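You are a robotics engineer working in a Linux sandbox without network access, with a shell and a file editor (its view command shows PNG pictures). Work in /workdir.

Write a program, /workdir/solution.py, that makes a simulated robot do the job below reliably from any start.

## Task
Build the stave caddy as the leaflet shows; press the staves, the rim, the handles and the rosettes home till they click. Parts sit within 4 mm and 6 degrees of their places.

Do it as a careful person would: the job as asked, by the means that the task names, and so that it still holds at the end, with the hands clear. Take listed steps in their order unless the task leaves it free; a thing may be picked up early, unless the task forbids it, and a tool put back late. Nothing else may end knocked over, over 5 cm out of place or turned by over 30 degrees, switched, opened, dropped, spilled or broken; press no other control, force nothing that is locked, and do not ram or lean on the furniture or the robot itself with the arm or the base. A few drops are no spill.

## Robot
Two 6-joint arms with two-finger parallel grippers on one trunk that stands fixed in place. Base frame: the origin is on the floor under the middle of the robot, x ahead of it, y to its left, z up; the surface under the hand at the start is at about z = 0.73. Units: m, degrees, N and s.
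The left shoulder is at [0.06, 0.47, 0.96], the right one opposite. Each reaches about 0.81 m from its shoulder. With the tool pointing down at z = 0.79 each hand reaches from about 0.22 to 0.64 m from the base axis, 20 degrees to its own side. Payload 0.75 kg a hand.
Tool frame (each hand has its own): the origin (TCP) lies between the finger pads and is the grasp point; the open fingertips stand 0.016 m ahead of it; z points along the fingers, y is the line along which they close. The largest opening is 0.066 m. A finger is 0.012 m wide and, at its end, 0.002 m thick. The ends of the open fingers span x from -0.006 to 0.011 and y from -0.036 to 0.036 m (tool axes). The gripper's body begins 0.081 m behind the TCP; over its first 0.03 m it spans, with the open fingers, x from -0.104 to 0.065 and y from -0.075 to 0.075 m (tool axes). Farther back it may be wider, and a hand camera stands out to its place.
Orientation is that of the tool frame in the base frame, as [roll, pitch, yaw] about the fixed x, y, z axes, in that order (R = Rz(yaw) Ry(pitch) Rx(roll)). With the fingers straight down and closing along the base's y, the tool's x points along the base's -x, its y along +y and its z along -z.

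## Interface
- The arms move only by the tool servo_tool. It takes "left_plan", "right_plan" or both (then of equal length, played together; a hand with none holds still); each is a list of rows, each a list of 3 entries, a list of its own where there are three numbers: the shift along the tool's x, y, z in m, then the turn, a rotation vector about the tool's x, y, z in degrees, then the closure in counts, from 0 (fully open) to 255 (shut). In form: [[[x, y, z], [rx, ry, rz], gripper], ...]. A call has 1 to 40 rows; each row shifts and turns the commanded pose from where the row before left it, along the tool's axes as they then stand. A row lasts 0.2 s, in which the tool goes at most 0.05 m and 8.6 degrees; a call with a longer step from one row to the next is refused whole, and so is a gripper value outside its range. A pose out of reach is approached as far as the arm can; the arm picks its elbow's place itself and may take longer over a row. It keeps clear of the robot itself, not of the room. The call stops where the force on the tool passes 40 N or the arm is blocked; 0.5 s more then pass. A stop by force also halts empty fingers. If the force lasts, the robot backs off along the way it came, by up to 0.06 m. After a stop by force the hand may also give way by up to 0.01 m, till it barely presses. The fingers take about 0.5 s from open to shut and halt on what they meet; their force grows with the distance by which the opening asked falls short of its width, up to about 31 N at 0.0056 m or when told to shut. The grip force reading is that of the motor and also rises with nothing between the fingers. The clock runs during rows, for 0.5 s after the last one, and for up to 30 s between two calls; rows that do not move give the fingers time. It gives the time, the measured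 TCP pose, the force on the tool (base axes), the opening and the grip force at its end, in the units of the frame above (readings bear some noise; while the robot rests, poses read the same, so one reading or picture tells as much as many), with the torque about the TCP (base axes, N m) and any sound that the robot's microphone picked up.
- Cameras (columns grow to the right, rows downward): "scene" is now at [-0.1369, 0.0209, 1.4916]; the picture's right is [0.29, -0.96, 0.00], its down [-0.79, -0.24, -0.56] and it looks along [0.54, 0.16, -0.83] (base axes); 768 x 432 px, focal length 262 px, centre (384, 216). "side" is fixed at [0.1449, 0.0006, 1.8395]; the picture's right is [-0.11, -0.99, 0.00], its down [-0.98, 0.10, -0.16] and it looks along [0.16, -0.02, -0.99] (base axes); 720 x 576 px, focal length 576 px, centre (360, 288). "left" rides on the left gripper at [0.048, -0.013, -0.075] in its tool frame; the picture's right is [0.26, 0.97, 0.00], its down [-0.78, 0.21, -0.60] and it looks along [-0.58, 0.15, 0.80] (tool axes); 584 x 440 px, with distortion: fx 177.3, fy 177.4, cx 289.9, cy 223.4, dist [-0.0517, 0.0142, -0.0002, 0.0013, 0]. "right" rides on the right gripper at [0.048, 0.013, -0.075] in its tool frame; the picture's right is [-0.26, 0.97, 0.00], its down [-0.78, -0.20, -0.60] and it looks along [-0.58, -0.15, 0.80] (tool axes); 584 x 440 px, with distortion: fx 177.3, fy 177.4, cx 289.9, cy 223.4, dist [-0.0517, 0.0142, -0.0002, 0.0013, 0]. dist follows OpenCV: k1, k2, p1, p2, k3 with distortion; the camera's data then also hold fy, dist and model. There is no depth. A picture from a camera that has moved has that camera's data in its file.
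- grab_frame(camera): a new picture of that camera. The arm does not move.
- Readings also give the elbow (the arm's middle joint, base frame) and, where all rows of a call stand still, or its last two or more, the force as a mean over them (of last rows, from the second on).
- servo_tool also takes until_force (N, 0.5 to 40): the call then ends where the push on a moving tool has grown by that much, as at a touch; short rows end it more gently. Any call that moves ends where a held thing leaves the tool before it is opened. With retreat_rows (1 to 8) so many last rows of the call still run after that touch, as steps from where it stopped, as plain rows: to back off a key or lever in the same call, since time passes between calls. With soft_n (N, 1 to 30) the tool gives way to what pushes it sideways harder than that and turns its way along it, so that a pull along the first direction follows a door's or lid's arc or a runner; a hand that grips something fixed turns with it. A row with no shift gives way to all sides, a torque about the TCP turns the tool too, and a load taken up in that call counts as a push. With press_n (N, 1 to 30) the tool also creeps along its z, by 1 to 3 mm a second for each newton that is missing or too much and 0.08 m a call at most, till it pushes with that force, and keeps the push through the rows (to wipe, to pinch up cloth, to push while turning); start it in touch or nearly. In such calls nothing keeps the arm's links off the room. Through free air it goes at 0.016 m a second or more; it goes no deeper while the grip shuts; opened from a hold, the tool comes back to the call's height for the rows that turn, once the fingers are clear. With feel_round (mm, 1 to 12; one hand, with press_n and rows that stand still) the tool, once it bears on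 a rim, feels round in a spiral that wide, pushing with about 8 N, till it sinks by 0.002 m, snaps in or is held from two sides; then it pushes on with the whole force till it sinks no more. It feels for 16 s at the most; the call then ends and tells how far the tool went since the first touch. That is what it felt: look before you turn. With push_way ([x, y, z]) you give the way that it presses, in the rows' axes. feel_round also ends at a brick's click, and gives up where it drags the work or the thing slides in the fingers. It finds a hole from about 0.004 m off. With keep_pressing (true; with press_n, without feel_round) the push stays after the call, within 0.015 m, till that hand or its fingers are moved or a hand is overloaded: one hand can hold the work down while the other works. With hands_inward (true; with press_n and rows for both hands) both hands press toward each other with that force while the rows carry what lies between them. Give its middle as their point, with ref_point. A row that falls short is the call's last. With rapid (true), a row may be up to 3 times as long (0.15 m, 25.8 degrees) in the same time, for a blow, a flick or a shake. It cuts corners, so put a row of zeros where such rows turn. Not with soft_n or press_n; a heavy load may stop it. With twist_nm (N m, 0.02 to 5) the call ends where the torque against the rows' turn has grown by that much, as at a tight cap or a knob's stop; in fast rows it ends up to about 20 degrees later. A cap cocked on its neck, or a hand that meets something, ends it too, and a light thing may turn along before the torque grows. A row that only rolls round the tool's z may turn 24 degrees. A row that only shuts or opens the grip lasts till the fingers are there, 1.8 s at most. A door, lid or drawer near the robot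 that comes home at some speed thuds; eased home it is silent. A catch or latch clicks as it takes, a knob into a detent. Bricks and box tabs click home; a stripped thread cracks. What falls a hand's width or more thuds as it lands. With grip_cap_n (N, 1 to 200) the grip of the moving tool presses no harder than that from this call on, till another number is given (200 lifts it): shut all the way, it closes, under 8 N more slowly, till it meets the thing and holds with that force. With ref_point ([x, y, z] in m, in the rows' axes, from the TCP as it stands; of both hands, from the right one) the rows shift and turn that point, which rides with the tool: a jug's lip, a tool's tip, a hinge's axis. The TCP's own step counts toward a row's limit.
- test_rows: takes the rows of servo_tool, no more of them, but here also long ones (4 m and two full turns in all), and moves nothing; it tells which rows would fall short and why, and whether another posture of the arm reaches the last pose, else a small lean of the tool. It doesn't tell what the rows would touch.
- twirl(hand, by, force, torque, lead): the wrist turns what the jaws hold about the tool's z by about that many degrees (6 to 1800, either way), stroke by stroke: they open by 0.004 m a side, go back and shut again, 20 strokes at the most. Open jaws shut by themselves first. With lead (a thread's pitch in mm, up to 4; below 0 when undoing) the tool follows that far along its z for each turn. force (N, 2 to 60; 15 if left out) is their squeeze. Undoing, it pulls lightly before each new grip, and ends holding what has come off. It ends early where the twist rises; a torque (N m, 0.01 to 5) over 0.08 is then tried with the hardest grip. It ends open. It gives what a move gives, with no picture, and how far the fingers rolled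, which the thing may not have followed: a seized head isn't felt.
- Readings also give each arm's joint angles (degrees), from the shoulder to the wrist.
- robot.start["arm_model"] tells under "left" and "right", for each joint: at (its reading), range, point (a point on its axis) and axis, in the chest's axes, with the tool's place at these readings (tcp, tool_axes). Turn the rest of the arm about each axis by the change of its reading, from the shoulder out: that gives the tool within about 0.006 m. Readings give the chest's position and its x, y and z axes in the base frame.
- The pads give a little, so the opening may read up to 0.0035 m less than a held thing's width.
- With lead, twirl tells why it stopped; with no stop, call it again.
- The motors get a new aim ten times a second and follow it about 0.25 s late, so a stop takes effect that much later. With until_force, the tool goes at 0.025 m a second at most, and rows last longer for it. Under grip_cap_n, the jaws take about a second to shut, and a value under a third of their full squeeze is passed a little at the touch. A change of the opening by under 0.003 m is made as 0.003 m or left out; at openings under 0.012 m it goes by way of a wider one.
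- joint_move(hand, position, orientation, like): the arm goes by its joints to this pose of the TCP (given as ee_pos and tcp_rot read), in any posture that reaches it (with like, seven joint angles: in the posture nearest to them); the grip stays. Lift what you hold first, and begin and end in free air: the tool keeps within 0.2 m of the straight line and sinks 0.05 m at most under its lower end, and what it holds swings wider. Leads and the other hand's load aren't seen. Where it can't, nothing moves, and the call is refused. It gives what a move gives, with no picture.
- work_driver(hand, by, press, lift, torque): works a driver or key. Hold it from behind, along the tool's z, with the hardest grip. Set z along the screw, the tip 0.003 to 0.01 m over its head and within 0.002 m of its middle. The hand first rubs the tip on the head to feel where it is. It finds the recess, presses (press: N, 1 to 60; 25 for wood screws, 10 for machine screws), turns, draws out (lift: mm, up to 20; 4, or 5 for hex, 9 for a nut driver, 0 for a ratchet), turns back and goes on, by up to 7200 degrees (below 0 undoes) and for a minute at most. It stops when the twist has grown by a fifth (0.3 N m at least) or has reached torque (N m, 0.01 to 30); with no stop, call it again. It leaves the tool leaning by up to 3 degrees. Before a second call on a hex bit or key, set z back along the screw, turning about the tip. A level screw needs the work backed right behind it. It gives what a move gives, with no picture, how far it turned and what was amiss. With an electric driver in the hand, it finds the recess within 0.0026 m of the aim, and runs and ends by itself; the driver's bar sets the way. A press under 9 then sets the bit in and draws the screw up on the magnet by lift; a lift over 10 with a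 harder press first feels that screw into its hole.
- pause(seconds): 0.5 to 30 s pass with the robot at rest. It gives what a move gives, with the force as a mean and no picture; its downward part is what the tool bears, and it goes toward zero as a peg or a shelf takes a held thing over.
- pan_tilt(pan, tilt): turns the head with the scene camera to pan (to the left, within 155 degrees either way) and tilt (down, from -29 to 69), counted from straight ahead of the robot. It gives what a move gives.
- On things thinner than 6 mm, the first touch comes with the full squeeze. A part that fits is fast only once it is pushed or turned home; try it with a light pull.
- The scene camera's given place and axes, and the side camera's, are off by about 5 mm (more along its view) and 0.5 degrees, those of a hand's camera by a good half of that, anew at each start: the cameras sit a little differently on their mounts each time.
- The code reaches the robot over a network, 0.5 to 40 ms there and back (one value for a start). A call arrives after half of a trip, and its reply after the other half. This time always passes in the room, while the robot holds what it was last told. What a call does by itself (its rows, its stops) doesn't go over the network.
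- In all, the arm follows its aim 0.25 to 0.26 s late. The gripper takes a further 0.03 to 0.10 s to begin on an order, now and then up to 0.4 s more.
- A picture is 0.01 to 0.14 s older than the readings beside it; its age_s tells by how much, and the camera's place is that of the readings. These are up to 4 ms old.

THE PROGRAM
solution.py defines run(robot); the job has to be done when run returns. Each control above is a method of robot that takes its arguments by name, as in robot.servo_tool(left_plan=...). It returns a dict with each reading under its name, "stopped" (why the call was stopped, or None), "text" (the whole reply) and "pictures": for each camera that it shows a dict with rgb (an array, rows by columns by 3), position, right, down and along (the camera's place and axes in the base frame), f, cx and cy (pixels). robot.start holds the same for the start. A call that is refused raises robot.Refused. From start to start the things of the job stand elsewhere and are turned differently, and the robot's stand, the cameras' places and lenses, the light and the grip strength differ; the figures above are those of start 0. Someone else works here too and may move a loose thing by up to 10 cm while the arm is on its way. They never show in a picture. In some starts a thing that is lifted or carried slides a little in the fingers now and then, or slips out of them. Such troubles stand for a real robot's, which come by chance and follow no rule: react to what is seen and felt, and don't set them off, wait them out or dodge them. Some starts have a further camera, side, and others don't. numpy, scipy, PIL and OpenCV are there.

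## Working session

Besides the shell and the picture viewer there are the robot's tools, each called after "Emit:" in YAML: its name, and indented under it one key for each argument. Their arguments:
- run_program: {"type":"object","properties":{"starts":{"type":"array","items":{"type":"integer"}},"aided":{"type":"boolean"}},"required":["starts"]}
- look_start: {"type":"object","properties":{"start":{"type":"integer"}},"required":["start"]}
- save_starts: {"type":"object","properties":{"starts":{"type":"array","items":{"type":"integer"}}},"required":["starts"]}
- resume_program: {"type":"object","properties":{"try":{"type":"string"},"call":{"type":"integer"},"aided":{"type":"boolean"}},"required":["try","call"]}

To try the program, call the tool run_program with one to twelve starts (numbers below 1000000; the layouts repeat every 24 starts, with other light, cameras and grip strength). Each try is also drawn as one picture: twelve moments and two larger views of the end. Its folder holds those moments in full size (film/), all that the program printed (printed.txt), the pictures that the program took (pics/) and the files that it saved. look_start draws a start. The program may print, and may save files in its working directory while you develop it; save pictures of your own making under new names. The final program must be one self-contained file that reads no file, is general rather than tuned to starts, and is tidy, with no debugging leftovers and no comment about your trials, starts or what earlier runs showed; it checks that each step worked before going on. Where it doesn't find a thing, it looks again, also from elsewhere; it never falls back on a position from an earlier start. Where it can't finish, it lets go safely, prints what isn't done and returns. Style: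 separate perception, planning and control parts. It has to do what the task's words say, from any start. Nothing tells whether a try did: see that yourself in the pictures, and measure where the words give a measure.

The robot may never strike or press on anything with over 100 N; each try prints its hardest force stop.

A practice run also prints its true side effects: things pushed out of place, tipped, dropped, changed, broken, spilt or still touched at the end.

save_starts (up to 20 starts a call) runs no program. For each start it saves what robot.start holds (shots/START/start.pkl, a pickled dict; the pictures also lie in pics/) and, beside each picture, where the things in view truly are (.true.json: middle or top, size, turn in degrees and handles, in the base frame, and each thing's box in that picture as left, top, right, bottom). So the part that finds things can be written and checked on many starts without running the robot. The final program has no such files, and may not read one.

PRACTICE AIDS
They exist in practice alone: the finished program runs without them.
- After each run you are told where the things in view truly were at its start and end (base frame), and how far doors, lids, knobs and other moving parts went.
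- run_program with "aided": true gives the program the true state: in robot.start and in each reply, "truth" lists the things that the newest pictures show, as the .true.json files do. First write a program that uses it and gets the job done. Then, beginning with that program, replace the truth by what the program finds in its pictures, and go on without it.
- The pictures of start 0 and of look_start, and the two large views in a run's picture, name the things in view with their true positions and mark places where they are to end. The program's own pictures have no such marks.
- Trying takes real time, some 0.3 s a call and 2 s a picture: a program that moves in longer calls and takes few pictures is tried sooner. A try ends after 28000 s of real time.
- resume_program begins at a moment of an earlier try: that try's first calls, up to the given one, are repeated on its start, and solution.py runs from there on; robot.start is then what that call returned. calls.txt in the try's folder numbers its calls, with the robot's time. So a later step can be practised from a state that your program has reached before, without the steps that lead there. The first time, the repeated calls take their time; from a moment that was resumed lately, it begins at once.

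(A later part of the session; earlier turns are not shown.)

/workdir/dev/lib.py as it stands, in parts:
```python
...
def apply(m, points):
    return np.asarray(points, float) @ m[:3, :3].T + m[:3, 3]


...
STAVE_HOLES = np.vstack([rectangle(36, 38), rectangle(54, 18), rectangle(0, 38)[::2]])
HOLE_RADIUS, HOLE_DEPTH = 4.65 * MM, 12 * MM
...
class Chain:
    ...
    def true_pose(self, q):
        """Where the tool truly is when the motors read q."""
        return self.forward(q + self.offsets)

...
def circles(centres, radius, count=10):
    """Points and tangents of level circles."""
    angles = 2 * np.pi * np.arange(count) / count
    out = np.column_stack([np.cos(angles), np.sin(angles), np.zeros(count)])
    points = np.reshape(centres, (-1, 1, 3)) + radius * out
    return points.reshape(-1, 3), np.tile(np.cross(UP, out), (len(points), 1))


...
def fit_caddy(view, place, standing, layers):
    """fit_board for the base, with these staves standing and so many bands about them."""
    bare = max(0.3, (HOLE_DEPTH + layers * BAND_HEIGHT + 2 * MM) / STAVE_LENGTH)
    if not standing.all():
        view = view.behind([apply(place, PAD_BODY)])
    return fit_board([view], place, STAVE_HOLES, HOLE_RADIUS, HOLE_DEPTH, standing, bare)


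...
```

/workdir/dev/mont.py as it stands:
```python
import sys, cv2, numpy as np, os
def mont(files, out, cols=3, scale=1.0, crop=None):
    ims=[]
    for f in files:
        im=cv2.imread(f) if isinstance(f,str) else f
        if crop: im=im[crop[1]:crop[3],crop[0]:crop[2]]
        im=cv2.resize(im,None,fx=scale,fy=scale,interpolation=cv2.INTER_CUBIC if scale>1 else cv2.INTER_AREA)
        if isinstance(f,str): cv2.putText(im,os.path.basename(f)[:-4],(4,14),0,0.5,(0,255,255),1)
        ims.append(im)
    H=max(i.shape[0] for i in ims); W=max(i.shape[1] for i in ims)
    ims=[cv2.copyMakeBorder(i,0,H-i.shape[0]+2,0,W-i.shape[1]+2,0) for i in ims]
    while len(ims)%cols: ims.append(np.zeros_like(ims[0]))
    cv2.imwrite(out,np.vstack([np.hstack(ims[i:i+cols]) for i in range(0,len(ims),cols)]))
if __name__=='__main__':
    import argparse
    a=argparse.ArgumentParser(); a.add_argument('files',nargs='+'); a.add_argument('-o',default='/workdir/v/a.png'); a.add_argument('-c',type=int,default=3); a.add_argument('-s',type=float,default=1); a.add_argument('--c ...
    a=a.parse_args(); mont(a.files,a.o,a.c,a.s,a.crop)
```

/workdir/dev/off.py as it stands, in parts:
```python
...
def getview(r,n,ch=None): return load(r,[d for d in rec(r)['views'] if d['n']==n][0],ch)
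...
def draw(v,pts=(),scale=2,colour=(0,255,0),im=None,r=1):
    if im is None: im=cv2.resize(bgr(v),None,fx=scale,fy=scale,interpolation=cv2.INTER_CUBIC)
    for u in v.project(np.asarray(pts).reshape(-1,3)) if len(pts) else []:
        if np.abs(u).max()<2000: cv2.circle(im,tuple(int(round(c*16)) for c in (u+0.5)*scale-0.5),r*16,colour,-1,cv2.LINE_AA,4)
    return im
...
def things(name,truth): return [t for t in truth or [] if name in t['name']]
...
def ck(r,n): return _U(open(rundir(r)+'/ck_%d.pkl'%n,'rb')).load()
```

Emit:
run_program:
  starts: [0,1,2,3,4,12,16,18,22,7]
  aided: true

```text
start 0: the program ran to its end; ended at 672 s after 398 calls; force stops 0; side effects: none; picture: runs/043_start0/film.png
truly, at the start (base frame, m): drilled caddy base middle [0.343, 0.019, 0.739], turned -5.0 degrees; lining pad middle [0.28, -0.36, 0.745], turned -90.0 degrees; plaited band middle [0.466, 0.233, 0.747], turned -86.0 degrees; plaited band middle [0.296, 0.382, 0.747], turned -86.0 degrees; plaited band middle [0.456, 0.393, 0.747], turned -86.0 degrees; plaited band middle [0.307, 0.223, 0.747], turned -86.0 degrees; wooden stave middle [0.475, -0.175, 0.786], turned -90.0 degrees; wooden stave middle [0.475, -0.225, 0.786], turned -90.0 degrees; wooden stave middle [0.475, -0.275, 0.786], turned -90.0 degrees; wooden stave middle [0.475, -0.325, 0.786], turned -90.0 degrees; wooden stave middle [0.475, -0.375, 0.786], turned -90.0 degrees; wooden stave middle [0.52, -0.175, 0.786], turned -90.0 degrees; wooden stave middle [0.52, -0.225, 0.786], turned -90.0 degrees; wooden stave middle [0.52, -0.275, 0.786], turned -90.0 degrees; wooden stave middle [0.52, -0.325, 0.786], turned -90.0 degrees; wooden stave middle [0.52, -0.375, 0.786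], turned -90.0 degrees
truly, at the end (base frame, m): drilled caddy base middle [0.304, -0.025, 0.739], turned -14.0 degrees; lining pad middle [0.304, -0.025, 0.755], turned 166.0 degrees; plaited band middle [0.466, 0.233, 0.747], turned -86.0 degrees; plaited band middle [0.296, 0.382, 0.747], turned -86.0 degrees; plaited band middle [0.456, 0.393, 0.747], turned -86.0 degrees; plaited band middle [0.307, 0.223, 0.747], turned -86.0 degrees; wooden stave middle [0.247, 0.114, 0.735], turned -55.0 degrees; wooden stave middle [0.348, 0.003, 0.784], turned -76.0 degrees; wooden stave middle [0.313, 0.012, 0.784], turned -43.0 degrees; wooden stave middle [0.361, -0.021, 0.784], turned -30.0 degrees; wooden stave middle [0.278, 0.021, 0.784], turned -21.0 degrees; wooden stave middle [0.256, 0.006, 0.784], turned -67.0 degrees; wooden stave middle [0.352, -0.056, 0.784], turned -53.0 degrees; wooden stave middle [0.329, -0.071, 0.784], turned -47.0 degrees; wooden stave middle [0.247, -0.029, 0.784], turned -43.0 degrees; wooden stave middle [0.295, -0.062, 0.784], turned -46.0 degrees
Stopped, as it does not come to sit right. Not done: the staves, the bands, the rim, the handles, the rosettes.

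start 1: the program ran to its end; ended at 28 s after 19 calls; force stops 0; side effects: none; picture: runs/043_start1/film.png
truly, at the start (base frame, m): drilled caddy base middle [0.292, 0.07, 0.739], turned -88.0 degrees; lining pad middle [0.211, -0.334, 0.745], turned -157.0 degrees; plaited band middle [0.438, 0.236, 0.747], turned 107.0 degrees; plaited band middle [0.24, 0.413, 0.747], turned 176.0 degrees; plaited band middle [0.42, 0.445, 0.747], turned -90.0 degrees; plaited band middle [0.28, 0.247, 0.747], turned -116.0 degrees; wooden stave middle [0.425, -0.125, 0.786], turned -90.0 degrees; wooden stave middle [0.425, -0.175, 0.786], turned -90.0 degrees; wooden stave middle [0.425, -0.225, 0.786], turned -90.0 degrees; wooden stave middle [0.425, -0.275, 0.786], turned -90.0 degrees; wooden stave middle [0.425, -0.325, 0.786], turned -90.0 degrees; wooden stave middle [0.47, -0.125, 0.786], turned -90.0 degrees; wooden stave middle [0.47, -0.175, 0.786], turned -90.0 degrees; wooden stave middle [0.47, -0.225, 0.786], turned -90.0 degrees; wooden stave middle [0.47, -0.275, 0.786], turned -90.0 degrees; wooden stave middle [0.47, -0.325, 0.786], turned -90.0 degrees
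truly, at the end (base frame, m): drilled caddy base middle [0.292, 0.07, 0.739], turned -88.0 degrees; lining pad middle [0.211, -0.334, 0.745], turned -157.0 degrees; plaited band middle [0.438, 0.236, 0.747], turned 107.0 degrees; plaited band middle [0.24, 0.413, 0.747], turned 176.0 degrees; plaited band middle [0.42, 0.445, 0.747], turned -90.0 degrees; plaited band middle [0.28, 0.247, 0.747], turned -116.0 degrees; wooden stave middle [0.425, -0.125, 0.786], turned -90.0 degrees; wooden stave middle [0.425, -0.175, 0.786], turned -90.0 degrees; wooden stave middle [0.425, -0.225, 0.786], turned -90.0 degrees; wooden stave middle [0.425, -0.275, 0.786], turned -90.0 degrees; wooden stave middle [0.425, -0.325, 0.786], turned -90.0 degrees; wooden stave middle [0.47, -0.125, 0.786], turned -90.0 degrees; wooden stave middle [0.47, -0.175, 0.786], turned -90.0 degrees; wooden stave middle [0.47, -0.225, 0.786], turned -90.0 degrees; wooden stave middle [0.47, -0.275, 0.786], turned -90.0 degrees; wooden stave middle [0.47, -0.325, 0.786], turned -90.0 degrees
Stopped, as the base is not to be seen. Not done: finding the kit, bringing the base within reach, the pad, the staves, the bands, the rim, the handles, the rosettes.

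start 2: the program ran to its end; ended at 718 s after 422 calls; force stops 0; side effects: none; picture: runs/043_start2/film.png
truly, at the start (base frame, m): drilled caddy base middle [0.368, 0.042, 0.739], turned -63.0 degrees; lining pad middle [0.304, -0.406, 0.745], turned -87.0 degrees; plaited band middle [0.449, 0.229, 0.747], turned -91.0 degrees; plaited band middle [0.291, 0.391, 0.747], turned -91.0 degrees; plaited band middle [0.451, 0.389, 0.747], turned -91.0 degrees; plaited band middle [0.289, 0.231, 0.747], turned -91.0 degrees; wooden stave middle [0.469, -0.171, 0.786], turned -93.0 degrees; wooden stave middle [0.466, -0.221, 0.786], turned -93.0 degrees; wooden stave middle [0.464, -0.271, 0.786], turned -93.0 degrees; wooden stave middle [0.461, -0.321, 0.786], turned -93.0 degrees; wooden stave middle [0.458, -0.371, 0.786], turned -93.0 degrees; wooden stave middle [0.514, -0.173, 0.786], turned -93.0 degrees; wooden stave middle [0.511, -0.223, 0.786], turned -93.0 degrees; wooden stave middle [0.509, -0.273, 0.786], turned -93.0 degrees; wooden stave middle [0.506, -0.323, 0.786], turned -93.0 degrees; wooden stave middle [0.503, -0.373, 0.786], turned -93.0 degrees
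truly, at the end (base frame, m): drilled caddy base middle [0.315, -0.012, 0.739], turned -10.0 degrees; lining pad middle [0.314, -0.011, 0.755], turned 170.0 degrees; plaited band middle [0.312, -0.024, 0.805], turned -10.0 degrees; plaited band middle [0.291, 0.391, 0.747], turned -91.0 degrees; plaited band middle [0.451, 0.389, 0.747], turned -91.0 degrees; plaited band middle [0.289, 0.231, 0.747], turned -91.0 degrees; wooden stave middle [0.357, 0.019, 0.784], turned -79.0 degrees; wooden stave middle [0.371, -0.004, 0.784], turned -65.0 degrees; wooden stave middle [0.321, 0.025, 0.784], turned -44.0 degrees; wooden stave middle [0.286, 0.032, 0.784], turned -39.0 degrees; wooden stave middle [0.365, -0.039, 0.784], turned -54.0 degrees; wooden stave middle [0.265, 0.015, 0.784], turned -63.0 degrees; wooden stave middle [0.344, -0.056, 0.784], turned -74.0 degrees; wooden stave middle [0.258, -0.02, 0.784], turned -36.0 degrees; wooden stave middle [0.308, -0.05, 0.784], turned -49.0 degrees; wooden stave middle [0.273, -0.043, 0.784], turned -19.0 degrees
ng")
                                                                     ^^^^^^^^^^^^^^^^^^^^^^^^^^
RuntimeError: hung

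start 3: the program ran to its end; ended at 1541 s after 943 calls; force stops 0; side effects: none; picture: runs/043_start3/film.png
truly, at the start (base frame, m): drilled caddy base middle [0.406, 0.079, 0.739], turned 166.0 degrees; lining pad middle [0.273, -0.351, 0.745], turned -129.0 degrees; plaited band middle [0.449, 0.247, 0.747], turned -78.0 degrees; plaited band middle [0.291, 0.429, 0.747], turned -84.0 degrees; plaited band middle [0.524, 0.453, 0.747], turned -90.0 degrees; plaited band middle [0.307, 0.27, 0.747], turned -84.0 degrees; wooden stave middle [0.482, -0.12, 0.786], turned -91.0 degrees; wooden stave middle [0.48, -0.17, 0.786], turned -91.0 degrees; wooden stave middle [0.479, -0.22, 0.786], turned -91.0 degrees; wooden stave middle [0.478, -0.27, 0.786], turned -91.0 degrees; wooden stave middle [0.477, -0.32, 0.786], turned -91.0 degrees; wooden stave middle [0.527, -0.121, 0.786], turned -91.0 degrees; wooden stave middle [0.525, -0.171, 0.786], turned -91.0 degrees; wooden stave middle [0.524, -0.221, 0.786], turned -91.0 degrees; wooden stave middle [0.523, -0.271, 0.786], turned -91.0 degrees; wooden stave middle [0.522, -0.321, 0.786], turned -91.0 degrees
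truly, at the end (base frame, m): drilled caddy base middle [0.309, 0.011, 0.739], turned 164.0 degrees; lining pad middle [0.308, 0.011, 0.755], turned 163.0 degrees; plaited band middle [0.31, 0.011, 0.757], turned -16.0 degrees; plaited band middle [0.31, 0.011, 0.775], turned -17.0 degrees; plaited band middle [0.308, 0.01, 0.793], turned -16.0 degrees; plaited band middle [0.309, 0.012, 0.811], turned -16.0 degrees; wooden stave middle [0.355, 0.037, 0.784], turned -76.0 degrees; wooden stave middle [0.32, 0.047, 0.784], turned -73.0 degrees; wooden stave middle [0.286, 0.057, 0.784], turned -69.0 degrees; wooden stave middle [0.366, 0.013, 0.784], turned -18.0 degrees; wooden stave middle [0.263, 0.043, 0.784], turned -41.0 degrees; wooden stave middle [0.356, -0.022, 0.784], turned -75.0 degrees; wooden stave middle [0.252, 0.009, 0.784], turned -64.0 degrees; wooden stave middle [0.333, -0.036, 0.784], turned -61.0 degrees; wooden stave middle [0.299, -0.026, 0.784], turned -46.0 degrees; wooden stave middle [0.264, -0.016, 0.784], turned -43.0 degrees
Stopped, as it does not come to sit right. Not done: the rosettes.

start 4: the program ran to its end; ended at 810 s after 483 calls; force stops 0; side effects: none; picture: runs/043_start4/film.png
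truly, at the start (base frame, m): drilled caddy base middle [0.461, 0.054, 0.739], turned -151.0 degrees; lining pad middle [0.393, -0.372, 0.745], turned 45.0 degrees; plaited band middle [0.577, 0.27, 0.747], turned 144.0 degrees; plaited band middle [0.413, 0.43, 0.747], turned 171.0 degrees; plaited band middle [0.57, 0.445, 0.747], turned -90.0 degrees; plaited band middle [0.376, 0.266, 0.747], turned 41.0 degrees; wooden stave middle [0.558, -0.146, 0.786], turned -90.0 degrees; wooden stave middle [0.559, -0.196, 0.786], turned -90.0 degrees; wooden stave middle [0.559, -0.246, 0.786], turned -90.0 degrees; wooden stave middle [0.559, -0.296, 0.786], turned -90.0 degrees; wooden stave middle [0.559, -0.346, 0.786], turned -90.0 degrees; wooden stave middle [0.603, -0.145, 0.786], turned -90.0 degrees; wooden stave middle [0.604, -0.195, 0.786], turned -90.0 degrees; wooden stave middle [0.604, -0.245, 0.786], turned -90.0 degrees; wooden stave middle [0.604, -0.295, 0.786], turned -90.0 degrees; wooden stave middle [0.604, -0.345, 0.786], turned -90.0 degrees
truly, at the end (base frame, m): drilled caddy base middle [0.346, -0.019, 0.739], turned 172.0 degrees; lining pad middle [0.35, -0.018, 0.755], turned -8.0 degrees; plaited band middle [0.347, -0.016, 0.823], turned 172.0 degrees; plaited band middle [0.413, 0.43, 0.747], turned 171.0 degrees; plaited band middle [0.57, 0.445, 0.747], turned -90.0 degrees; plaited band middle [0.376, 0.266, 0.747], turned 41.0 degrees; wooden stave middle [0.387, 0.013, 0.784], turned -71.0 degrees; wooden stave middle [0.402, -0.009, 0.784], turned -32.0 degrees; wooden stave middle [0.352, 0.019, 0.784], turned -43.0 degrees; wooden stave middle [0.316, 0.024, 0.784], turned -40.0 degrees; wooden stave middle [0.397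, -0.044, 0.784], turned -53.0 degrees; wooden stave middle [0.295, 0.007, 0.784], turned -54.0 degrees; wooden stave middle [0.376, -0.062, 0.784], turned -52.0 degrees; wooden stave middle [0.341, -0.056, 0.784], turned -52.0 degrees; wooden stave middle [0.29, -0.029, 0.784], turned -42.0 degrees; wooden stave middle [0.305, -0.051, 0.784], turned -30.0 degrees
ng")
                                                                     ^^^^^^^^^^^^^^^^^^^^^^^^^^
RuntimeError: hung

start 12: the program ran to its end; ended at 1044 s after 560 calls; force stops 0; side effects: none; picture: runs/043_start12/film.png
truly, at the start (base frame, m): drilled caddy base middle [0.509, -0.051, 0.739], turned 96.0 degrees; lining pad middle [0.321, -0.518, 0.745], turned 26.0 degrees; plaited band middle [0.51, 0.147, 0.747], turned -91.0 degrees; plaited band middle [0.352, 0.309, 0.747], turned -91.0 degrees; plaited band middle [0.532, 0.294, 0.747], turned 7.0 degrees; plaited band middle [0.347, 0.116, 0.747], turned 4.0 degrees; wooden stave middle [0.507, -0.28, 0.786], turned -90.0 degrees; wooden stave middle [0.507, -0.33, 0.786], turned -90.0 degrees; wooden stave middle [0.506, -0.38, 0.786], turned -90.0 degrees; wooden stave middle [0.506, -0.43, 0.786], turned -90.0 degrees; wooden stave middle [0.506, -0.48, 0.786], turned -90.0 degrees; wooden stave middle [0.552, -0.28, 0.786], turned -90.0 degrees; wooden stave middle [0.552, -0.33, 0.786], turned -90.0 degrees; wooden stave middle [0.551, -0.38, 0.786], turned -90.0 degrees; wooden stave middle [0.551, -0.43, 0.786], turned -90.0 degrees; wooden stave middle [0.551, -0.48, 0.786], turned -90.0 degrees
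truly, at the end (base frame, m): drilled caddy base middle [0.319, -0.027, 0.739], turned 167.0 degrees; lining pad middle [0.318, -0.025, 0.755], turned -13.0 degrees; plaited band middle [0.318, -0.026, 0.757], turned 167.0 degrees; plaited band middle [0.318, -0.026, 0.775], turned -13.0 degrees; plaited band middle [0.318, -0.026, 0.793], turned -13.0 degrees; plaited band middle [0.318, -0.017, 0.829], turned -22.0 degrees; wooden stave middle [0.363, 0.002, 0.784], turned -45.0 degrees; wooden stave middle [0.376, -0.022, 0.784], turned -27.0 degrees; wooden stave middle [0.328, 0.01, 0.784], turned -50.0 degrees; wooden stave middle [0.293, 0.018, 0.784], turned -47.0 degrees; wooden stave middle [0.367, -0.057, 0.784], turned -38.0 degrees; wooden stave middle [0.27, 0.003, 0.784], turned -42.0 degrees; wooden stave middle [0.345, -0.072, 0.784], turned -56.0 degrees; wooden stave middle [0.262, -0.032, 0.784], turned -43.0 degrees; wooden stave middle [0.31, -0.064, 0.784], turned -47.0 degrees; wooden stave middle [0.275, -0.056, 0.784], turned -25.0 degrees
ng")
                                                                     ^^^^^^^^^^^^^^^^^^^^^^^^^^
RuntimeError: hung

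start 16: the program ran to its end; ended at 1728 s after 1040 calls; force stops 0; side effects: none; picture: runs/043_start16/film.png
truly, at the start (base frame, m): drilled caddy base middle [0.518, 0.02, 0.739], turned -78.0 degrees; lining pad middle [0.337, -0.392, 0.745], turned -54.0 degrees; plaited band middle [0.504, 0.212, 0.747], turned 81.0 degrees; plaited band middle [0.347, 0.395, 0.747], turned -91.0 degrees; plaited band middle [0.542, 0.393, 0.747], turned -97.0 degrees; plaited band middle [0.342, 0.219, 0.747], turned -53.0 degrees; wooden stave middle [0.525, -0.175, 0.786], turned -90.0 degrees; wooden stave middle [0.525, -0.225, 0.786], turned -90.0 degrees; wooden stave middle [0.525, -0.275, 0.786], turned -90.0 degrees; wooden stave middle [0.525, -0.325, 0.786], turned -90.0 degrees; wooden stave middle [0.525, -0.375, 0.786], turned -90.0 degrees; wooden stave middle [0.57, -0.175, 0.786], turned -90.0 degrees; wooden stave middle [0.57, -0.225, 0.786], turned -90.0 degrees; wooden stave middle [0.57, -0.275, 0.786], turned -90.0 degrees; wooden stave middle [0.57, -0.325, 0.786], turned -90.0 degrees; wooden stave middle [0.57, -0.375, 0.786], turned -90.0 degrees
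truly, at the end (base frame, m): drilled caddy base middle [0.322, -0.043, 0.739], turned -13.0 degrees; lining pad middle [0.323, -0.042, 0.755], turned -13.0 degrees; plaited band middle [0.321, -0.041, 0.757], turned 167.0 degrees; plaited band middle [0.324, -0.042, 0.775], turned -12.0 degrees; plaited band middle [0.322, -0.041, 0.793], turned -13.0 degrees; plaited band middle [0.321, -0.044, 0.811], turned -13.0 degrees; wooden stave middle [0.366, -0.013, 0.784], turned -73.0 degrees; wooden stave middle [0.379, -0.037, 0.784], turned -9.0 degrees; wooden stave middle [0.331, -0.006, 0.784], turned -47.0 degrees; wooden stave middle [0.296, 0.002, 0.784], turned -44.0 degrees; wooden stave middle [0.371, -0.072, 0.784], turned -51.0 degrees; wooden stave middle [0.274, -0.013, 0.784], turned -58.0 degrees; wooden stave middle [0.349, -0.088, 0.784], turned -54.0 degrees; wooden stave middle [0.266, -0.048, 0.784], turned -41.0 degrees; wooden stave middle [0.314, -0.08, 0.784], turned -50.0 degrees; wooden stave middle [0.279, -0.072, 0.784], turned -15.0 degrees
Stopped, as it does not come to sit right. Not done: the rosettes.

start 18: the program ran to its end; ended at 482 s after 291 calls; force stops 0; side effects: none; picture: runs/043_start18/film.png
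truly, at the start (base frame, m): drilled caddy base middle [0.528, 0.03, 0.739], turned 169.0 degrees; lining pad middle [0.392, -0.351, 0.745], turned 95.0 degrees; plaited band middle [0.561, 0.236, 0.747], turned -111.0 degrees; plaited band middle [0.403, 0.482, 0.747], turned -2.0 degrees; plaited band middle [0.574, 0.458, 0.747], turned -91.0 degrees; plaited band middle [0.411, 0.3, 0.747], turned -91.0 degrees; wooden stave middle [0.58, -0.126, 0.786], turned -90.0 degrees; wooden stave middle [0.581, -0.176, 0.786], turned -90.0 degrees; wooden stave middle [0.581, -0.226, 0.786], turned -90.0 degrees; wooden stave middle [0.582, -0.276, 0.786], turned -90.0 degrees; wooden stave middle [0.582, -0.326, 0.786], turned -90.0 degrees; wooden stave middle [0.625, -0.126, 0.786], turned -90.0 degrees; wooden stave middle [0.626, -0.176, 0.786], turned -90.0 degrees; wooden stave middle [0.626, -0.226, 0.786], turned -90.0 degrees; wooden stave middle [0.627, -0.276, 0.786], turned -90.0 degrees; wooden stave middle [0.627, -0.326, 0.786], turned -90.0 degrees
truly, at the end (base frame, m): drilled caddy base middle [0.352, 0.036, 0.739], turned 165.0 degrees; lining pad middle [0.349, 0.068, 0.755], turned -46.0 degrees; plaited band middle [0.561, 0.236, 0.747], turned -111.0 degrees; plaited band middle [0.403, 0.482, 0.747], turned -2.0 degrees; plaited band middle [0.574, 0.458, 0.747], turned -91.0 degrees; plaited band middle [0.411, 0.3, 0.747], turned -91.0 degrees; wooden stave middle [0.287, 0.147, 0.734], turned -40.0 degrees; wooden stave middle [0.47, 0.076, 0.735], turned -8.0 degrees; wooden stave middle [0.581, -0.226, 0.786], turned -90.0 degrees; wooden stave middle [0.582, -0.276, 0.786], turned -90.0 degrees; wooden stave middle [0.582,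 -0.326, 0.786], turned -90.0 degrees; wooden stave middle [0.625, -0.126, 0.786], turned -90.0 degrees; wooden stave middle [0.626, -0.176, 0.786], turned -90.0 degrees; wooden stave middle [0.626, -0.226, 0.786], turned -90.0 degrees; wooden stave middle [0.627, -0.276, 0.786], turned -90.0 degrees; wooden stave middle [0.627, -0.326, 0.786], turned -90.0 degrees
Stopped, as a stave cannot be pressed home. Not done: the staves, the bands, the rim, the handles, the rosettes.

start 22: the program ran to its end; ended at 919 s after 529 calls; force stops 0; side effects: none; picture: runs/043_start22/film.png
truly, at the start (base frame, m): drilled caddy base middle [0.416, -0.033, 0.739], turned 59.0 degrees; lining pad middle [0.351, -0.434, 0.745], turned -87.0 degrees; plaited band middle [0.505, 0.14, 0.747], turned -85.0 degrees; plaited band middle [0.352, 0.34, 0.747], turned -88.0 degrees; plaited band middle [0.512, 0.345, 0.747], turned -88.0 degrees; plaited band middle [0.342, 0.145, 0.747], turned 20.0 degrees; wooden stave middle [0.525, -0.225, 0.786], turned -90.0 degrees; wooden stave middle [0.525, -0.275, 0.786], turned -90.0 degrees; wooden stave middle [0.525, -0.325, 0.786], turned -90.0 degrees; wooden stave middle [0.525, -0.375, 0.786], turned -90.0 degrees; wooden stave middle [0.525, -0.425, 0.786], turned -90.0 degrees; wooden stave middle [0.57, -0.225, 0.786], turned -90.0 degrees; wooden stave middle [0.57, -0.275, 0.786], turned -90.0 degrees; wooden stave middle [0.57, -0.325, 0.786], turned -90.0 degrees; wooden stave middle [0.57, -0.375, 0.786], turned -90.0 degrees; wooden stave middle [0.57, -0.425, 0.786], turned -90.0 degrees
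truly, at the end (base frame, m): drilled caddy base middle [0.299, -0.025, 0.739], turned -11.0 degrees; lining pad middle [0.3, -0.025, 0.755], turned 168.0 degrees; plaited band middle [0.512, 0.138, 0.747], turned -90.0 degrees; plaited band middle [0.353, 0.339, 0.747], turned -88.0 degrees; plaited band middle [0.513, 0.344, 0.747], turned -88.0 degrees; plaited band middle [0.344, 0.144, 0.747], turned 21.0 degrees; wooden stave middle [0.342, 0.005, 0.784], turned -57.0 degrees; wooden stave middle [0.355, -0.018, 0.784], turned -31.0 degrees; wooden stave middle [0.306, 0.012, 0.784], turned -45.0 degrees; wooden stave middle [0.271, 0.019, 0.784], turned -41.0 degrees; wooden stave middle [0.348, -0.053, 0.784], turned -54.0 degrees; wooden stave middle [0.25, 0.003, 0.784], turned -36.0 degrees; wooden stave middle [0.327, -0.069, 0.784], turned -43.0 degrees; wooden stave middle [0.243, -0.032, 0.784], turned -36.0 degrees; wooden stave middle [0.292, -0.062, 0.784], turned -45.0 degrees; wooden stave middle [0.256, -0.055, 0.784], turned -36.0 degrees
Stopped, as it does not come to sit right. Not done: the bands, the rim, the handles, the rosettes.

start 7: the program ran to its end; ended at 758 s after 444 calls; force stops 0; side effects: none; picture: runs/043_start7/film.png
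truly, at the start (base frame, m): drilled caddy base middle [0.408, -0.051, 0.739], turned 32.0 degrees; lining pad middle [0.335, -0.446, 0.745], turned -83.0 degrees; plaited band middle [0.509, 0.211, 0.747], turned -87.0 degrees; plaited band middle [0.367, 0.328, 0.747], turned -76.0 degrees; plaited band middle [0.533, 0.394, 0.747], turned -3.0 degrees; plaited band middle [0.364, 0.166, 0.747], turned -168.0 degrees; wooden stave middle [0.508, -0.24, 0.786], turned -83.0 degrees; wooden stave middle [0.513, -0.289, 0.786], turned -83.0 degrees; wooden stave middle [0.519, -0.339, 0.786], turned -83.0 degrees; wooden stave middle [0.525, -0.389, 0.786], turned -83.0 degrees; wooden stave middle [0.531, -0.438, 0.786], turned -83.0 degrees; wooden stave middle [0.552, -0.234, 0.786], turned -83.0 degrees; wooden stave middle [0.558, -0.284, 0.786], turned -83.0 degrees; wooden stave middle [0.564, -0.334, 0.786], turned -83.0 degrees; wooden stave middle [0.57, -0.383, 0.786], turned -83.0 degrees; wooden stave middle [0.575, -0.433, 0.786], turned -83.0 degrees
truly, at the end (base frame, m): drilled caddy base middle [0.299, -0.021, 0.739], turned -12.0 degrees; lining pad middle [0.298, -0.021, 0.755], turned -12.0 degrees; plaited band middle [0.298, -0.021, 0.757], turned -13.0 degrees; plaited band middle [0.301, -0.009, 0.806], turned -13.0 degrees; plaited band middle [0.533, 0.394, 0.747], turned -3.0 degrees; plaited band middle [0.364, 0.166, 0.747], turned -168.0 degrees; wooden stave middle [0.342, 0.009, 0.784], turned -43.0 degrees; wooden stave middle [0.307, 0.016, 0.784], turned -40.0 degrees; wooden stave middle [0.355, -0.015, 0.784], turned -27.0 degrees; wooden stave middle [0.272, 0.024, 0.784], turned -40.0 degrees; wooden stave middle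 [0.25, 0.009, 0.784], turned -13.0 degrees; wooden stave middle [0.347, -0.05, 0.784], turned -53.0 degrees; wooden stave middle [0.325, -0.066, 0.784], turned -53.0 degrees; wooden stave middle [0.242, -0.027, 0.784], turned -35.0 degrees; wooden stave middle [0.29, -0.058, 0.784], turned -39.0 degrees; wooden stave middle [0.255, -0.05, 0.784], turned 0.0 degrees
ng")
                                                                     ^^^^^^^^^^^^^^^^^^^^^^^^^^
RuntimeError: hung
```

```bash
cd /workdir/runs && for d in 043_*; do echo -n "$d: "; grep -E "^\[[0-9]+\] (try|stave [0-9]|rim grip|band grip|handle grip|rosette grip|tapped|TROUBLE)" $d/log.txt | awk '{if($2=="try")printf "t"; else if($2=="tapped")printf "T"; else if($2=="TROUBLE")printf "!"; else printf " %s",toupper(substr($2,1,1))}'; echo; done; grep -n "TROUBLE" 043_*/log.txt | sed 's/043_start//; s/log.txt//' | cut -c1-110 | awk '{k=$1; sub(/\/.*/,"",k); $1=""; c[k":"$0]++} END{for(i in c)print i,c[i]}' | sort; sed -n '/checkpoint pad/,$p' 043_start18/log.txt | grep -v "racked\|closed" | cut -c1-175 | head -40
```

```text
043_start0:  S! St St StT StT St St StT St St!!!!
043_start1: 
043_start12:  StT St St St St St St StT St StT B! B B B
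043_start16:  St St StT St StT StT St St StT StT B B B B! B R! Rt Htt Ht Rt!!!!
043_start18:  Stttttt SttttttTTTT
043_start2:  St StT St St St St St St St StT B
043_start22:  St St StT Sttttttt!t St St StT StT StT St B! B!!!
043_start3:  St St StT St St StT St St St St B! B B B! B B Rt Ht Ht!!!!
043_start4:  St St StT St St St St StT Sttttttt!t St B
043_start7:  St St St StT St St StT St StT St B B
0: TROUBLE no stave is left 4
0: TROUBLE the right arm was stopped: stopped in row 8 (right hand): the held thing left the tool; the 1
12: TROUBLE the base is no longer where it was 1
16: TROUBLE no rosette is to be seen 4
16: TROUBLE the left arm was stopped: stopped in row 8 (left hand): the held thing left the tool; th 1
16: TROUBLE the right arm was stopped: stopped in row 7 (right hand): the held thing left the tool; 1
22: TROUBLE it does not find its hole 1
22: TROUBLE the base is no longer where it was 3
22: TROUBLE the left arm was stopped: stopped in row 8 (left hand): the held thing left the tool; th 1
3: TROUBLE it is not in the fingers 1
3: TROUBLE no rosette is to be seen 4
3: TROUBLE the left arm was stopped: stopped in row 6 (left hand): the held thing left the tool; the 1
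4: TROUBLE it does not find its hole 1
[96] checkpoint pad
[96] stave 0 hole 2 0.9 25.0
[107] caddy [ 0.23 -0.    0.  ] 0.013 [1.] [0. 1. 1. 1. 1. 1. 1. 1. 1. 1.]
[109] held [-1.91  0.37  0.83] 1.892 0.93
[109] caddy [-0.1   0.79  0.  ] 0.019 [1.] [1.   1.   0.45 1.   1.   1.   1.   1.   1.   1.  ]
[118] press 2 [ 6.  -0.3 -0.3  1.1  7.7] [ 9.5 -0.8 -1.3  0.8 13.4] 0
[119] try 0 0 [1.48 1.51 5.58] [0.92 2.73 1.39] [-1.39 -0.82  1.21] [-0.4  0.9 -0.6]
[128] press 2 [ 6.  -0.7 -0.2  0.9  7.7] [ 9.5 -1.5 -1.3  0.5 12.7] 0
[129] try 1.5 0 [-2.02 -1.01  2.8 ] [0.44 1.68 0.95] [0.57 0.09 0.92] [ 2.   2.2 -1.2]
[135] press 2 [ 6.  -0.1 -1.5  0.2 10.4] [ 9.5 -0.4 -1.9  0.1 13. ] 0
[136] try -1.5 0 [ 0.22 -0.3   4.16] [0.54 0.79 0.56] [-1.38 -4.23 -0.11] [0.  1.2 0.6]
[145] press 2 [ 6.  -0.7 -1.9 -0.5  9.8] [ 9.5 -1.4 -2.7 -0.7 13.7] 0
[146] try 0 1.5 [ 1.04 -0.01  5.85] [ 0.41  0.81 -0.04] [-2.41 -2.53 -0.71] [ 0.5  0.2 -1. ]
[153] press 2 [ 6.  -0.6 -1.8 -1.3  9. ] [ 9.5  0.1 -0.9 -1.8 12.2] 0
[154] try 0 -1.5 [ 0.05 -0.35  4.44] [ 0.54  0.16 -1.06] [ 1.82 -1.59 -1.06] [ 1.4  1.5 -0.7]
[159] press 2 [  6.   -5.6  -4.8 -11.9   1. ] [  9.5  -5.7  -4.4 -21.6   6.9] 0
[160] try 3 0 [ 0.45 -0.37  4.65] [ 0.62  1.28 -1.55] [ -3.62  -0.42 -21.09] [2.7 2.9 0.4]
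[164] caddy [-0.24 -0.3   0.  ] 0.098 [1.] [1. 1. 1. 1. 1. 1. 1. 1. 1. 1.]
[164] stave 1 hole 2 0.9 25.0
[173] caddy [ 0.59 -0.    0.  ] -0.005 [1.] [0. 1. 1. 1. 1. 1. 1. 1. 1. 1.]
[175] held [-0.61  0.04  0.27] 1.038 0.875
[175] caddy [-0.15  0.09  0.  ] 0.007 [0.99] [1.   1.   0.   1.   0.95 1.   1.   1.   1.   1.  ]
[184] press 2 [ 6.   1.1  2.3  1.5 10. ] [ 9.5 -2.  -3.   0.6 14.5] 0
[185] try 0 0 [-1.23 -0.26  2.63] [1.59 3.52 1.7 ] [-1.98 -3.21  0.61] [0.  0.4 0.1]
[194] press 2 [ 6.  -1.2 -1.2  0.1  8.6] [ 9.5 -0.9 -0.7 -0.1 12.8] 0
[195] try 1.5 0 [-0.7  -0.69  3.34] [0.38 1.37 0.57] [ 0.31  0.18 -0.06] [-0.4 -0.5 -0.3]
[204] press 2 [ 6.  -1.7 -1.  -0.4  8.7] [ 9.5 -0.1  0.7 -0.5 13.9] 0
[205] try -1.5 0 [-0.36 -0.13  5.46] [ 0.81  2.54 -0.01] [-0.72 -0.64 -0.33] [1.2 0.6 0.6]
[214] press 2 [ 6.  -1.1 -0.7 -0.7  9.8] [ 9.5 -1.2 -0.8 -0.9 13.8] 0
[215] try 0 1.5 [-0.16  0.84  4.77] [-0.09  1.26 -0.43] [-1.93 -0.31 -0.76] [-0.1  0.6 -0.6]
[224] press 2 [ 6.  -1.1 -1.1 -1.2  9.4] [ 9.5 -1.6 -1.7 -1.3 13.3] 0
[225] try 0 -1.5 [0.56 0.95 6.09] [-0.07  0.73 -0.74] [-0.08 -2.9  -1.09] [ 0.4 -0.3 -1.9]
[232] press 2 [ 6.  -0.9 -0.4 -1.6 10.7] [  9.5 -10.7 -10.1 -20.8   0.2] 0
[233] try 3 0 [-0.33  0.04  4.24] [-0.84 -0.25 -1.27] [-10.41  -8.71 -22.16] [-0.5 -0.8 -0.9]
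[237] caddy [-0.74 -0.02  0.  ] -1.303 [0.8] [1.   1.   0.64 0.27 1.   1.   1.   0.86 1.   0.09]
[237] in hole? [14.41  5.33 -0.24] 0.508 0.64
[244] press 1 [  6.   -1.4  -0.5 -24.7  -1.7] [  6.   -1.4  -0.5 -24.7  -1.7] 0
[246] tapped False False
[248] caddy [-0.06  0.54  0.  ] 0.065 [0.81] [1.   1.   0.5  0.21 1.   1.   1.   0.86 1.   0.22]
[248] in hole? [7.16 9.25 0.28] 0.111 0.5
```

```bash
cd /workdir/dev && cat src/42_staves.py | sed -n '/^def stave_outline/,$p' | head -70; cat > s1.py <<'E'
from off import *
import sys
ims=[]
for r,c,ns in (('043_start18',96,(109,175)),):
    job=ck(r,c); base=job.places['base']
    for n in ns:
        v=getview(r,n); b=fit_caddy(v,base,job.standing,0)[0]
        tool=v.chain.true_pose(v.joints)
        print(n,[ (t['centre'],t.get('tilt')) for t in things('stave',v.truth) if t['centre'][1]>-0.1],things('base',v.truth)[0]['centre'],b[:3,3],tool[:3,3],v.chain.offsets,v.chain.mount_error)
        im=draw(v,circles(apply(b,STAVE_HOLES),HOLE_RADIUS,16)[0],3); ims.append(im[300:1000,500:1250])
cv2.imwrite('/workdir/v/a.png',np.hstack(ims))
E
python s1.py; for s in 22 4; do grep -B14 -m1 "does not find" /workdir/runs/043_start$s/log.txt | grep -E "try" | cut -c1-100; grep -B17 -m1 "does not find" /workdir/runs/043_start$s/log.txt | grep -E "held|hole" | cut -c1-100;  grep -A8 -m1 "does not find" /workdir/runs/043_start$s/log.txt | grep -E "held|try|press" | cut -c1-100; done
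```

```text
def stave_outline(eye, feet, tops, bare, with_foot=False):
    """Points and tangents of staves as seen from the eye: the sides, from the share bare of their
    length up, then the top face and, if wanted, the near half of the foot."""
    feet, tops = np.asarray(feet)[..., None, :], np.asarray(tops)[..., None, :]
    axis = unit(tops - feet)
    side = unit(np.cross(axis, tops - eye))
    front = np.cross(axis, side)
    centres = feet + np.linspace(bare, 0.95, 6)[:, None] * (tops - feet)
    points = [centres + STAVE_RADIUS * side, centres - STAVE_RADIUS * side]
    tangents = [np.broadcast_to(axis, centres.shape)] * 2
    arcs = [(tops, STAVE_END_RADIUS, np.arange(0, 360, 36))]
    if with_foot:
        arcs.append((feet + STAVE_TAPER * axis, STAVE_RADIUS, np.linspace(-50, 50, 8)))
    for centre, radius, angles in arcs:
        cos, sin = np.cos(np.radians(angles))[:, None], np.sin(np.radians(angles))[:, None]
        points.append(centre + radius * (cos * front + sin * side))
        tangents.append(cos * side - sin * front)
    return np.concatenate(points, -2), np.concatenate(tangents, -2)


def fit_stave(views, ends, grid, spread, bare, with_foot=False):
    """The foot and the top of a stave whose ends(parameters) are nearly known, and the fit's support."""
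    def outline(parameters, eye):
        return stave_outline(eye, *ends(parameters), bare, with_foot)

    trials = np.array(list(itertools.product(*grid)), float)
    scores = np.mean([edge_strength(view, *outline(trials, view.eye))[0].mean(1) for view in views], 0)
    scores -= 0.01 * (soften(trials / spread, 1) ** 2).sum(1)
    parameters, marks = fit_outline(views, outline, spread, trials[scores.argmax()], reaches=(2.0, 1.5))
    return *ends(parameters), support(marks)


def sight_loose_stave(view, foot):
    """Foot, top and support of a stave that stands in the hole with this foot, and may lean."""
    def ends(shift):
        lean = shift @ np.eye(3)[:2] * MM
        return foot + 0 * lean, foot + STAVE_LENGTH * unit(lean + STAVE_LENGTH * UP)

    return fit_stave([view], ends, [np.arange(-14, 14.1, 0.75)] * 2, (8, 8), 0.2)


def sight_held_stave(views, tool, stave):
    """The pose of the stave in the fingers, which may have swung in them or slid, and its support."""
    foot, top = apply(stave, [(0, 0, 0), STAVE_LENGTH * UP])
    across = tool[:3, 1]
    along = unit(np.cross(across, UP))

    def ends(p):
        upper = top + p[..., 2:] @ np.array([along, across]) * MM
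        lower = foot + p[..., :2] @ np.array([along, across]) * MM
        return upper + STAVE_LENGTH * unit(lower - upper), upper

    views = [view.riding_with(views[-1]) for view in views]
    grid = [np.arange(-26, 26.1, 1), np.arange(-4, 4.1, 1), np.arange(-9, 9.1, 1), [0]]
    foot, top, backing = fit_stave(views, ends, grid, (6, 1.5, 2, 0.5), 0.06, with_foot=True)
    return pose(foot, turn_onto(stave[:3, 2], top - foot) @ stave[:3, :3]), backing
109 [([0.353, 0.036, 0.822], 2)] [0.353, 0.035, 0.739] [0.36 0.03 0.75] [0.36 0.03 0.87] [-0.44  0.3  -0.42 -0.09 -1.58 -4.96] [ 1.49  0.11 -3.69  0.14 -0.06  0.18]
175 [([0.31, 0.115, 0.748], 73), ([0.354, 0.035, 0.822], 1)] [0.353, 0.035, 0.739] [0.36 0.03 0.75] [0.36 0.03 0.87] [-0.44  0.3  -0.42 -0.09 -1.58 -4.96] [ 1.49  0.11 -3.69  0.14 -0.06  0.18]
[202] try 0 0 [-0.7  -0.72  3.7 ] [0.65 2.3  0.52] [ 0.33 -2.74 -0.18] [-1.2 -0.9 -0.4]
[212] try 1.5 0 [-0.03 -0.09  4.11] [0.85 0.89 0.26] [-0.88 -1.23 -0.49] [-0.7 -0.8 -0.1]
[220] try -1.5 0 [0.46 0.1  4.82] [ 1.16 -0.5  -0.4 ] [-0.42 -2.25 -0.73] [ 0.8  1.2 -0.4]
[230] try 0 1.5 [0.76 0.83 5.63] [ 0.87  1.08 -0.67] [-1.06 -1.03 -1.08] [0.1 0.9 0.1]
[240] try 0 -1.5 [-1.74  0.24  3.  ] [-1.05 -0.22 -0.98] [-0.41 -2.68 -1.27] [ 0.1  1.  -0.3]
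[246] try 3 0 [ 0.06 -0.26  4.21] [-0.18 -0.27 -1.46] [-0.09  2.15 -1.21] [1.5 1.1 0.4]
[255] try -3 0 [-0.37 -0.76  5.79] [-0.11 -0.08 -1.68] [-0.65 -2.98 -1.71] [-0.1 -1.3 -0.4]
[192] held [-0.65 -0.43  0.17] 0.323 0.373
[256] TROUBLE it does not find its hole
[262] held [-11.57   0.26   2.  ] 8.294 0.545
[273] press 4 [  6.   -2.5  -5.8 -11.6   2. ] [ 16.5   0.9   1.5 -13.6  18.2] 1
[274] try 0 0 [ 1.4  -1.55  3.86] [ 0.31 -0.42 -3.22] [  0.92   1.59 -13.78] [-0.3  1.1 -0.9]
[349] try 0 0 [0.23 0.89 4.84] [1.09 2.99 1.54] [0.31 1.69 1.24] [ 0.   0.9 -0.1]
[359] try 1.5 0 [0.89 1.51 5.64] [0.32 2.54 1.14] [0.16 1.44 1.14] [ 0.9  0.8 -0.6]
[368] try -1.5 0 [-0.15  0.18  4.14] [0.97 0.68 0.74] [-1.09 -2.92  0.45] [-0.3 -0.9 -0.9]
[376] try 0 1.5 [ 0.01 -0.28  4.84] [1.58 1.69 0.44] [-1.3   0.76  0.54] [ 1.8  1.7 -1.1]
[386] try 0 -1.5 [-0.79 -1.97  2.65] [0.84 0.98 0.24] [ 0.55 -2.16  0.25] [ 0.7  2.5 -0.4]
[396] try 3 0 [-0.79  0.42  4.34] [ 0.46  0.58 -0.26] [ 1.04  2.3  -0.26] [0.5 1.1 0. ]
[406] try -3 0 [0.32 0.61 5.34] [-0.1   0.86 -0.56] [-2.56 -3.6  -1.15] [ 0.8 -0.8  0.1]
[339] held [ 0.37 -0.35 -0.11] 0.923 0.664
[407] TROUBLE it does not find its hole
[413] held [-17.56   0.07   2.45] 11.649 0.895
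[424] press 4 [  6.   -1.9  -3.1 -10.3   1.7] [ 16.5   0.4   0.6 -12.5  18.8] 1
[425] try 0 0 [-0.23 -0.13  4.98] [-0.46 -0.23 -4.31] [  0.15   0.03 -12.11] [-2.  -2.8 -1.9]
```

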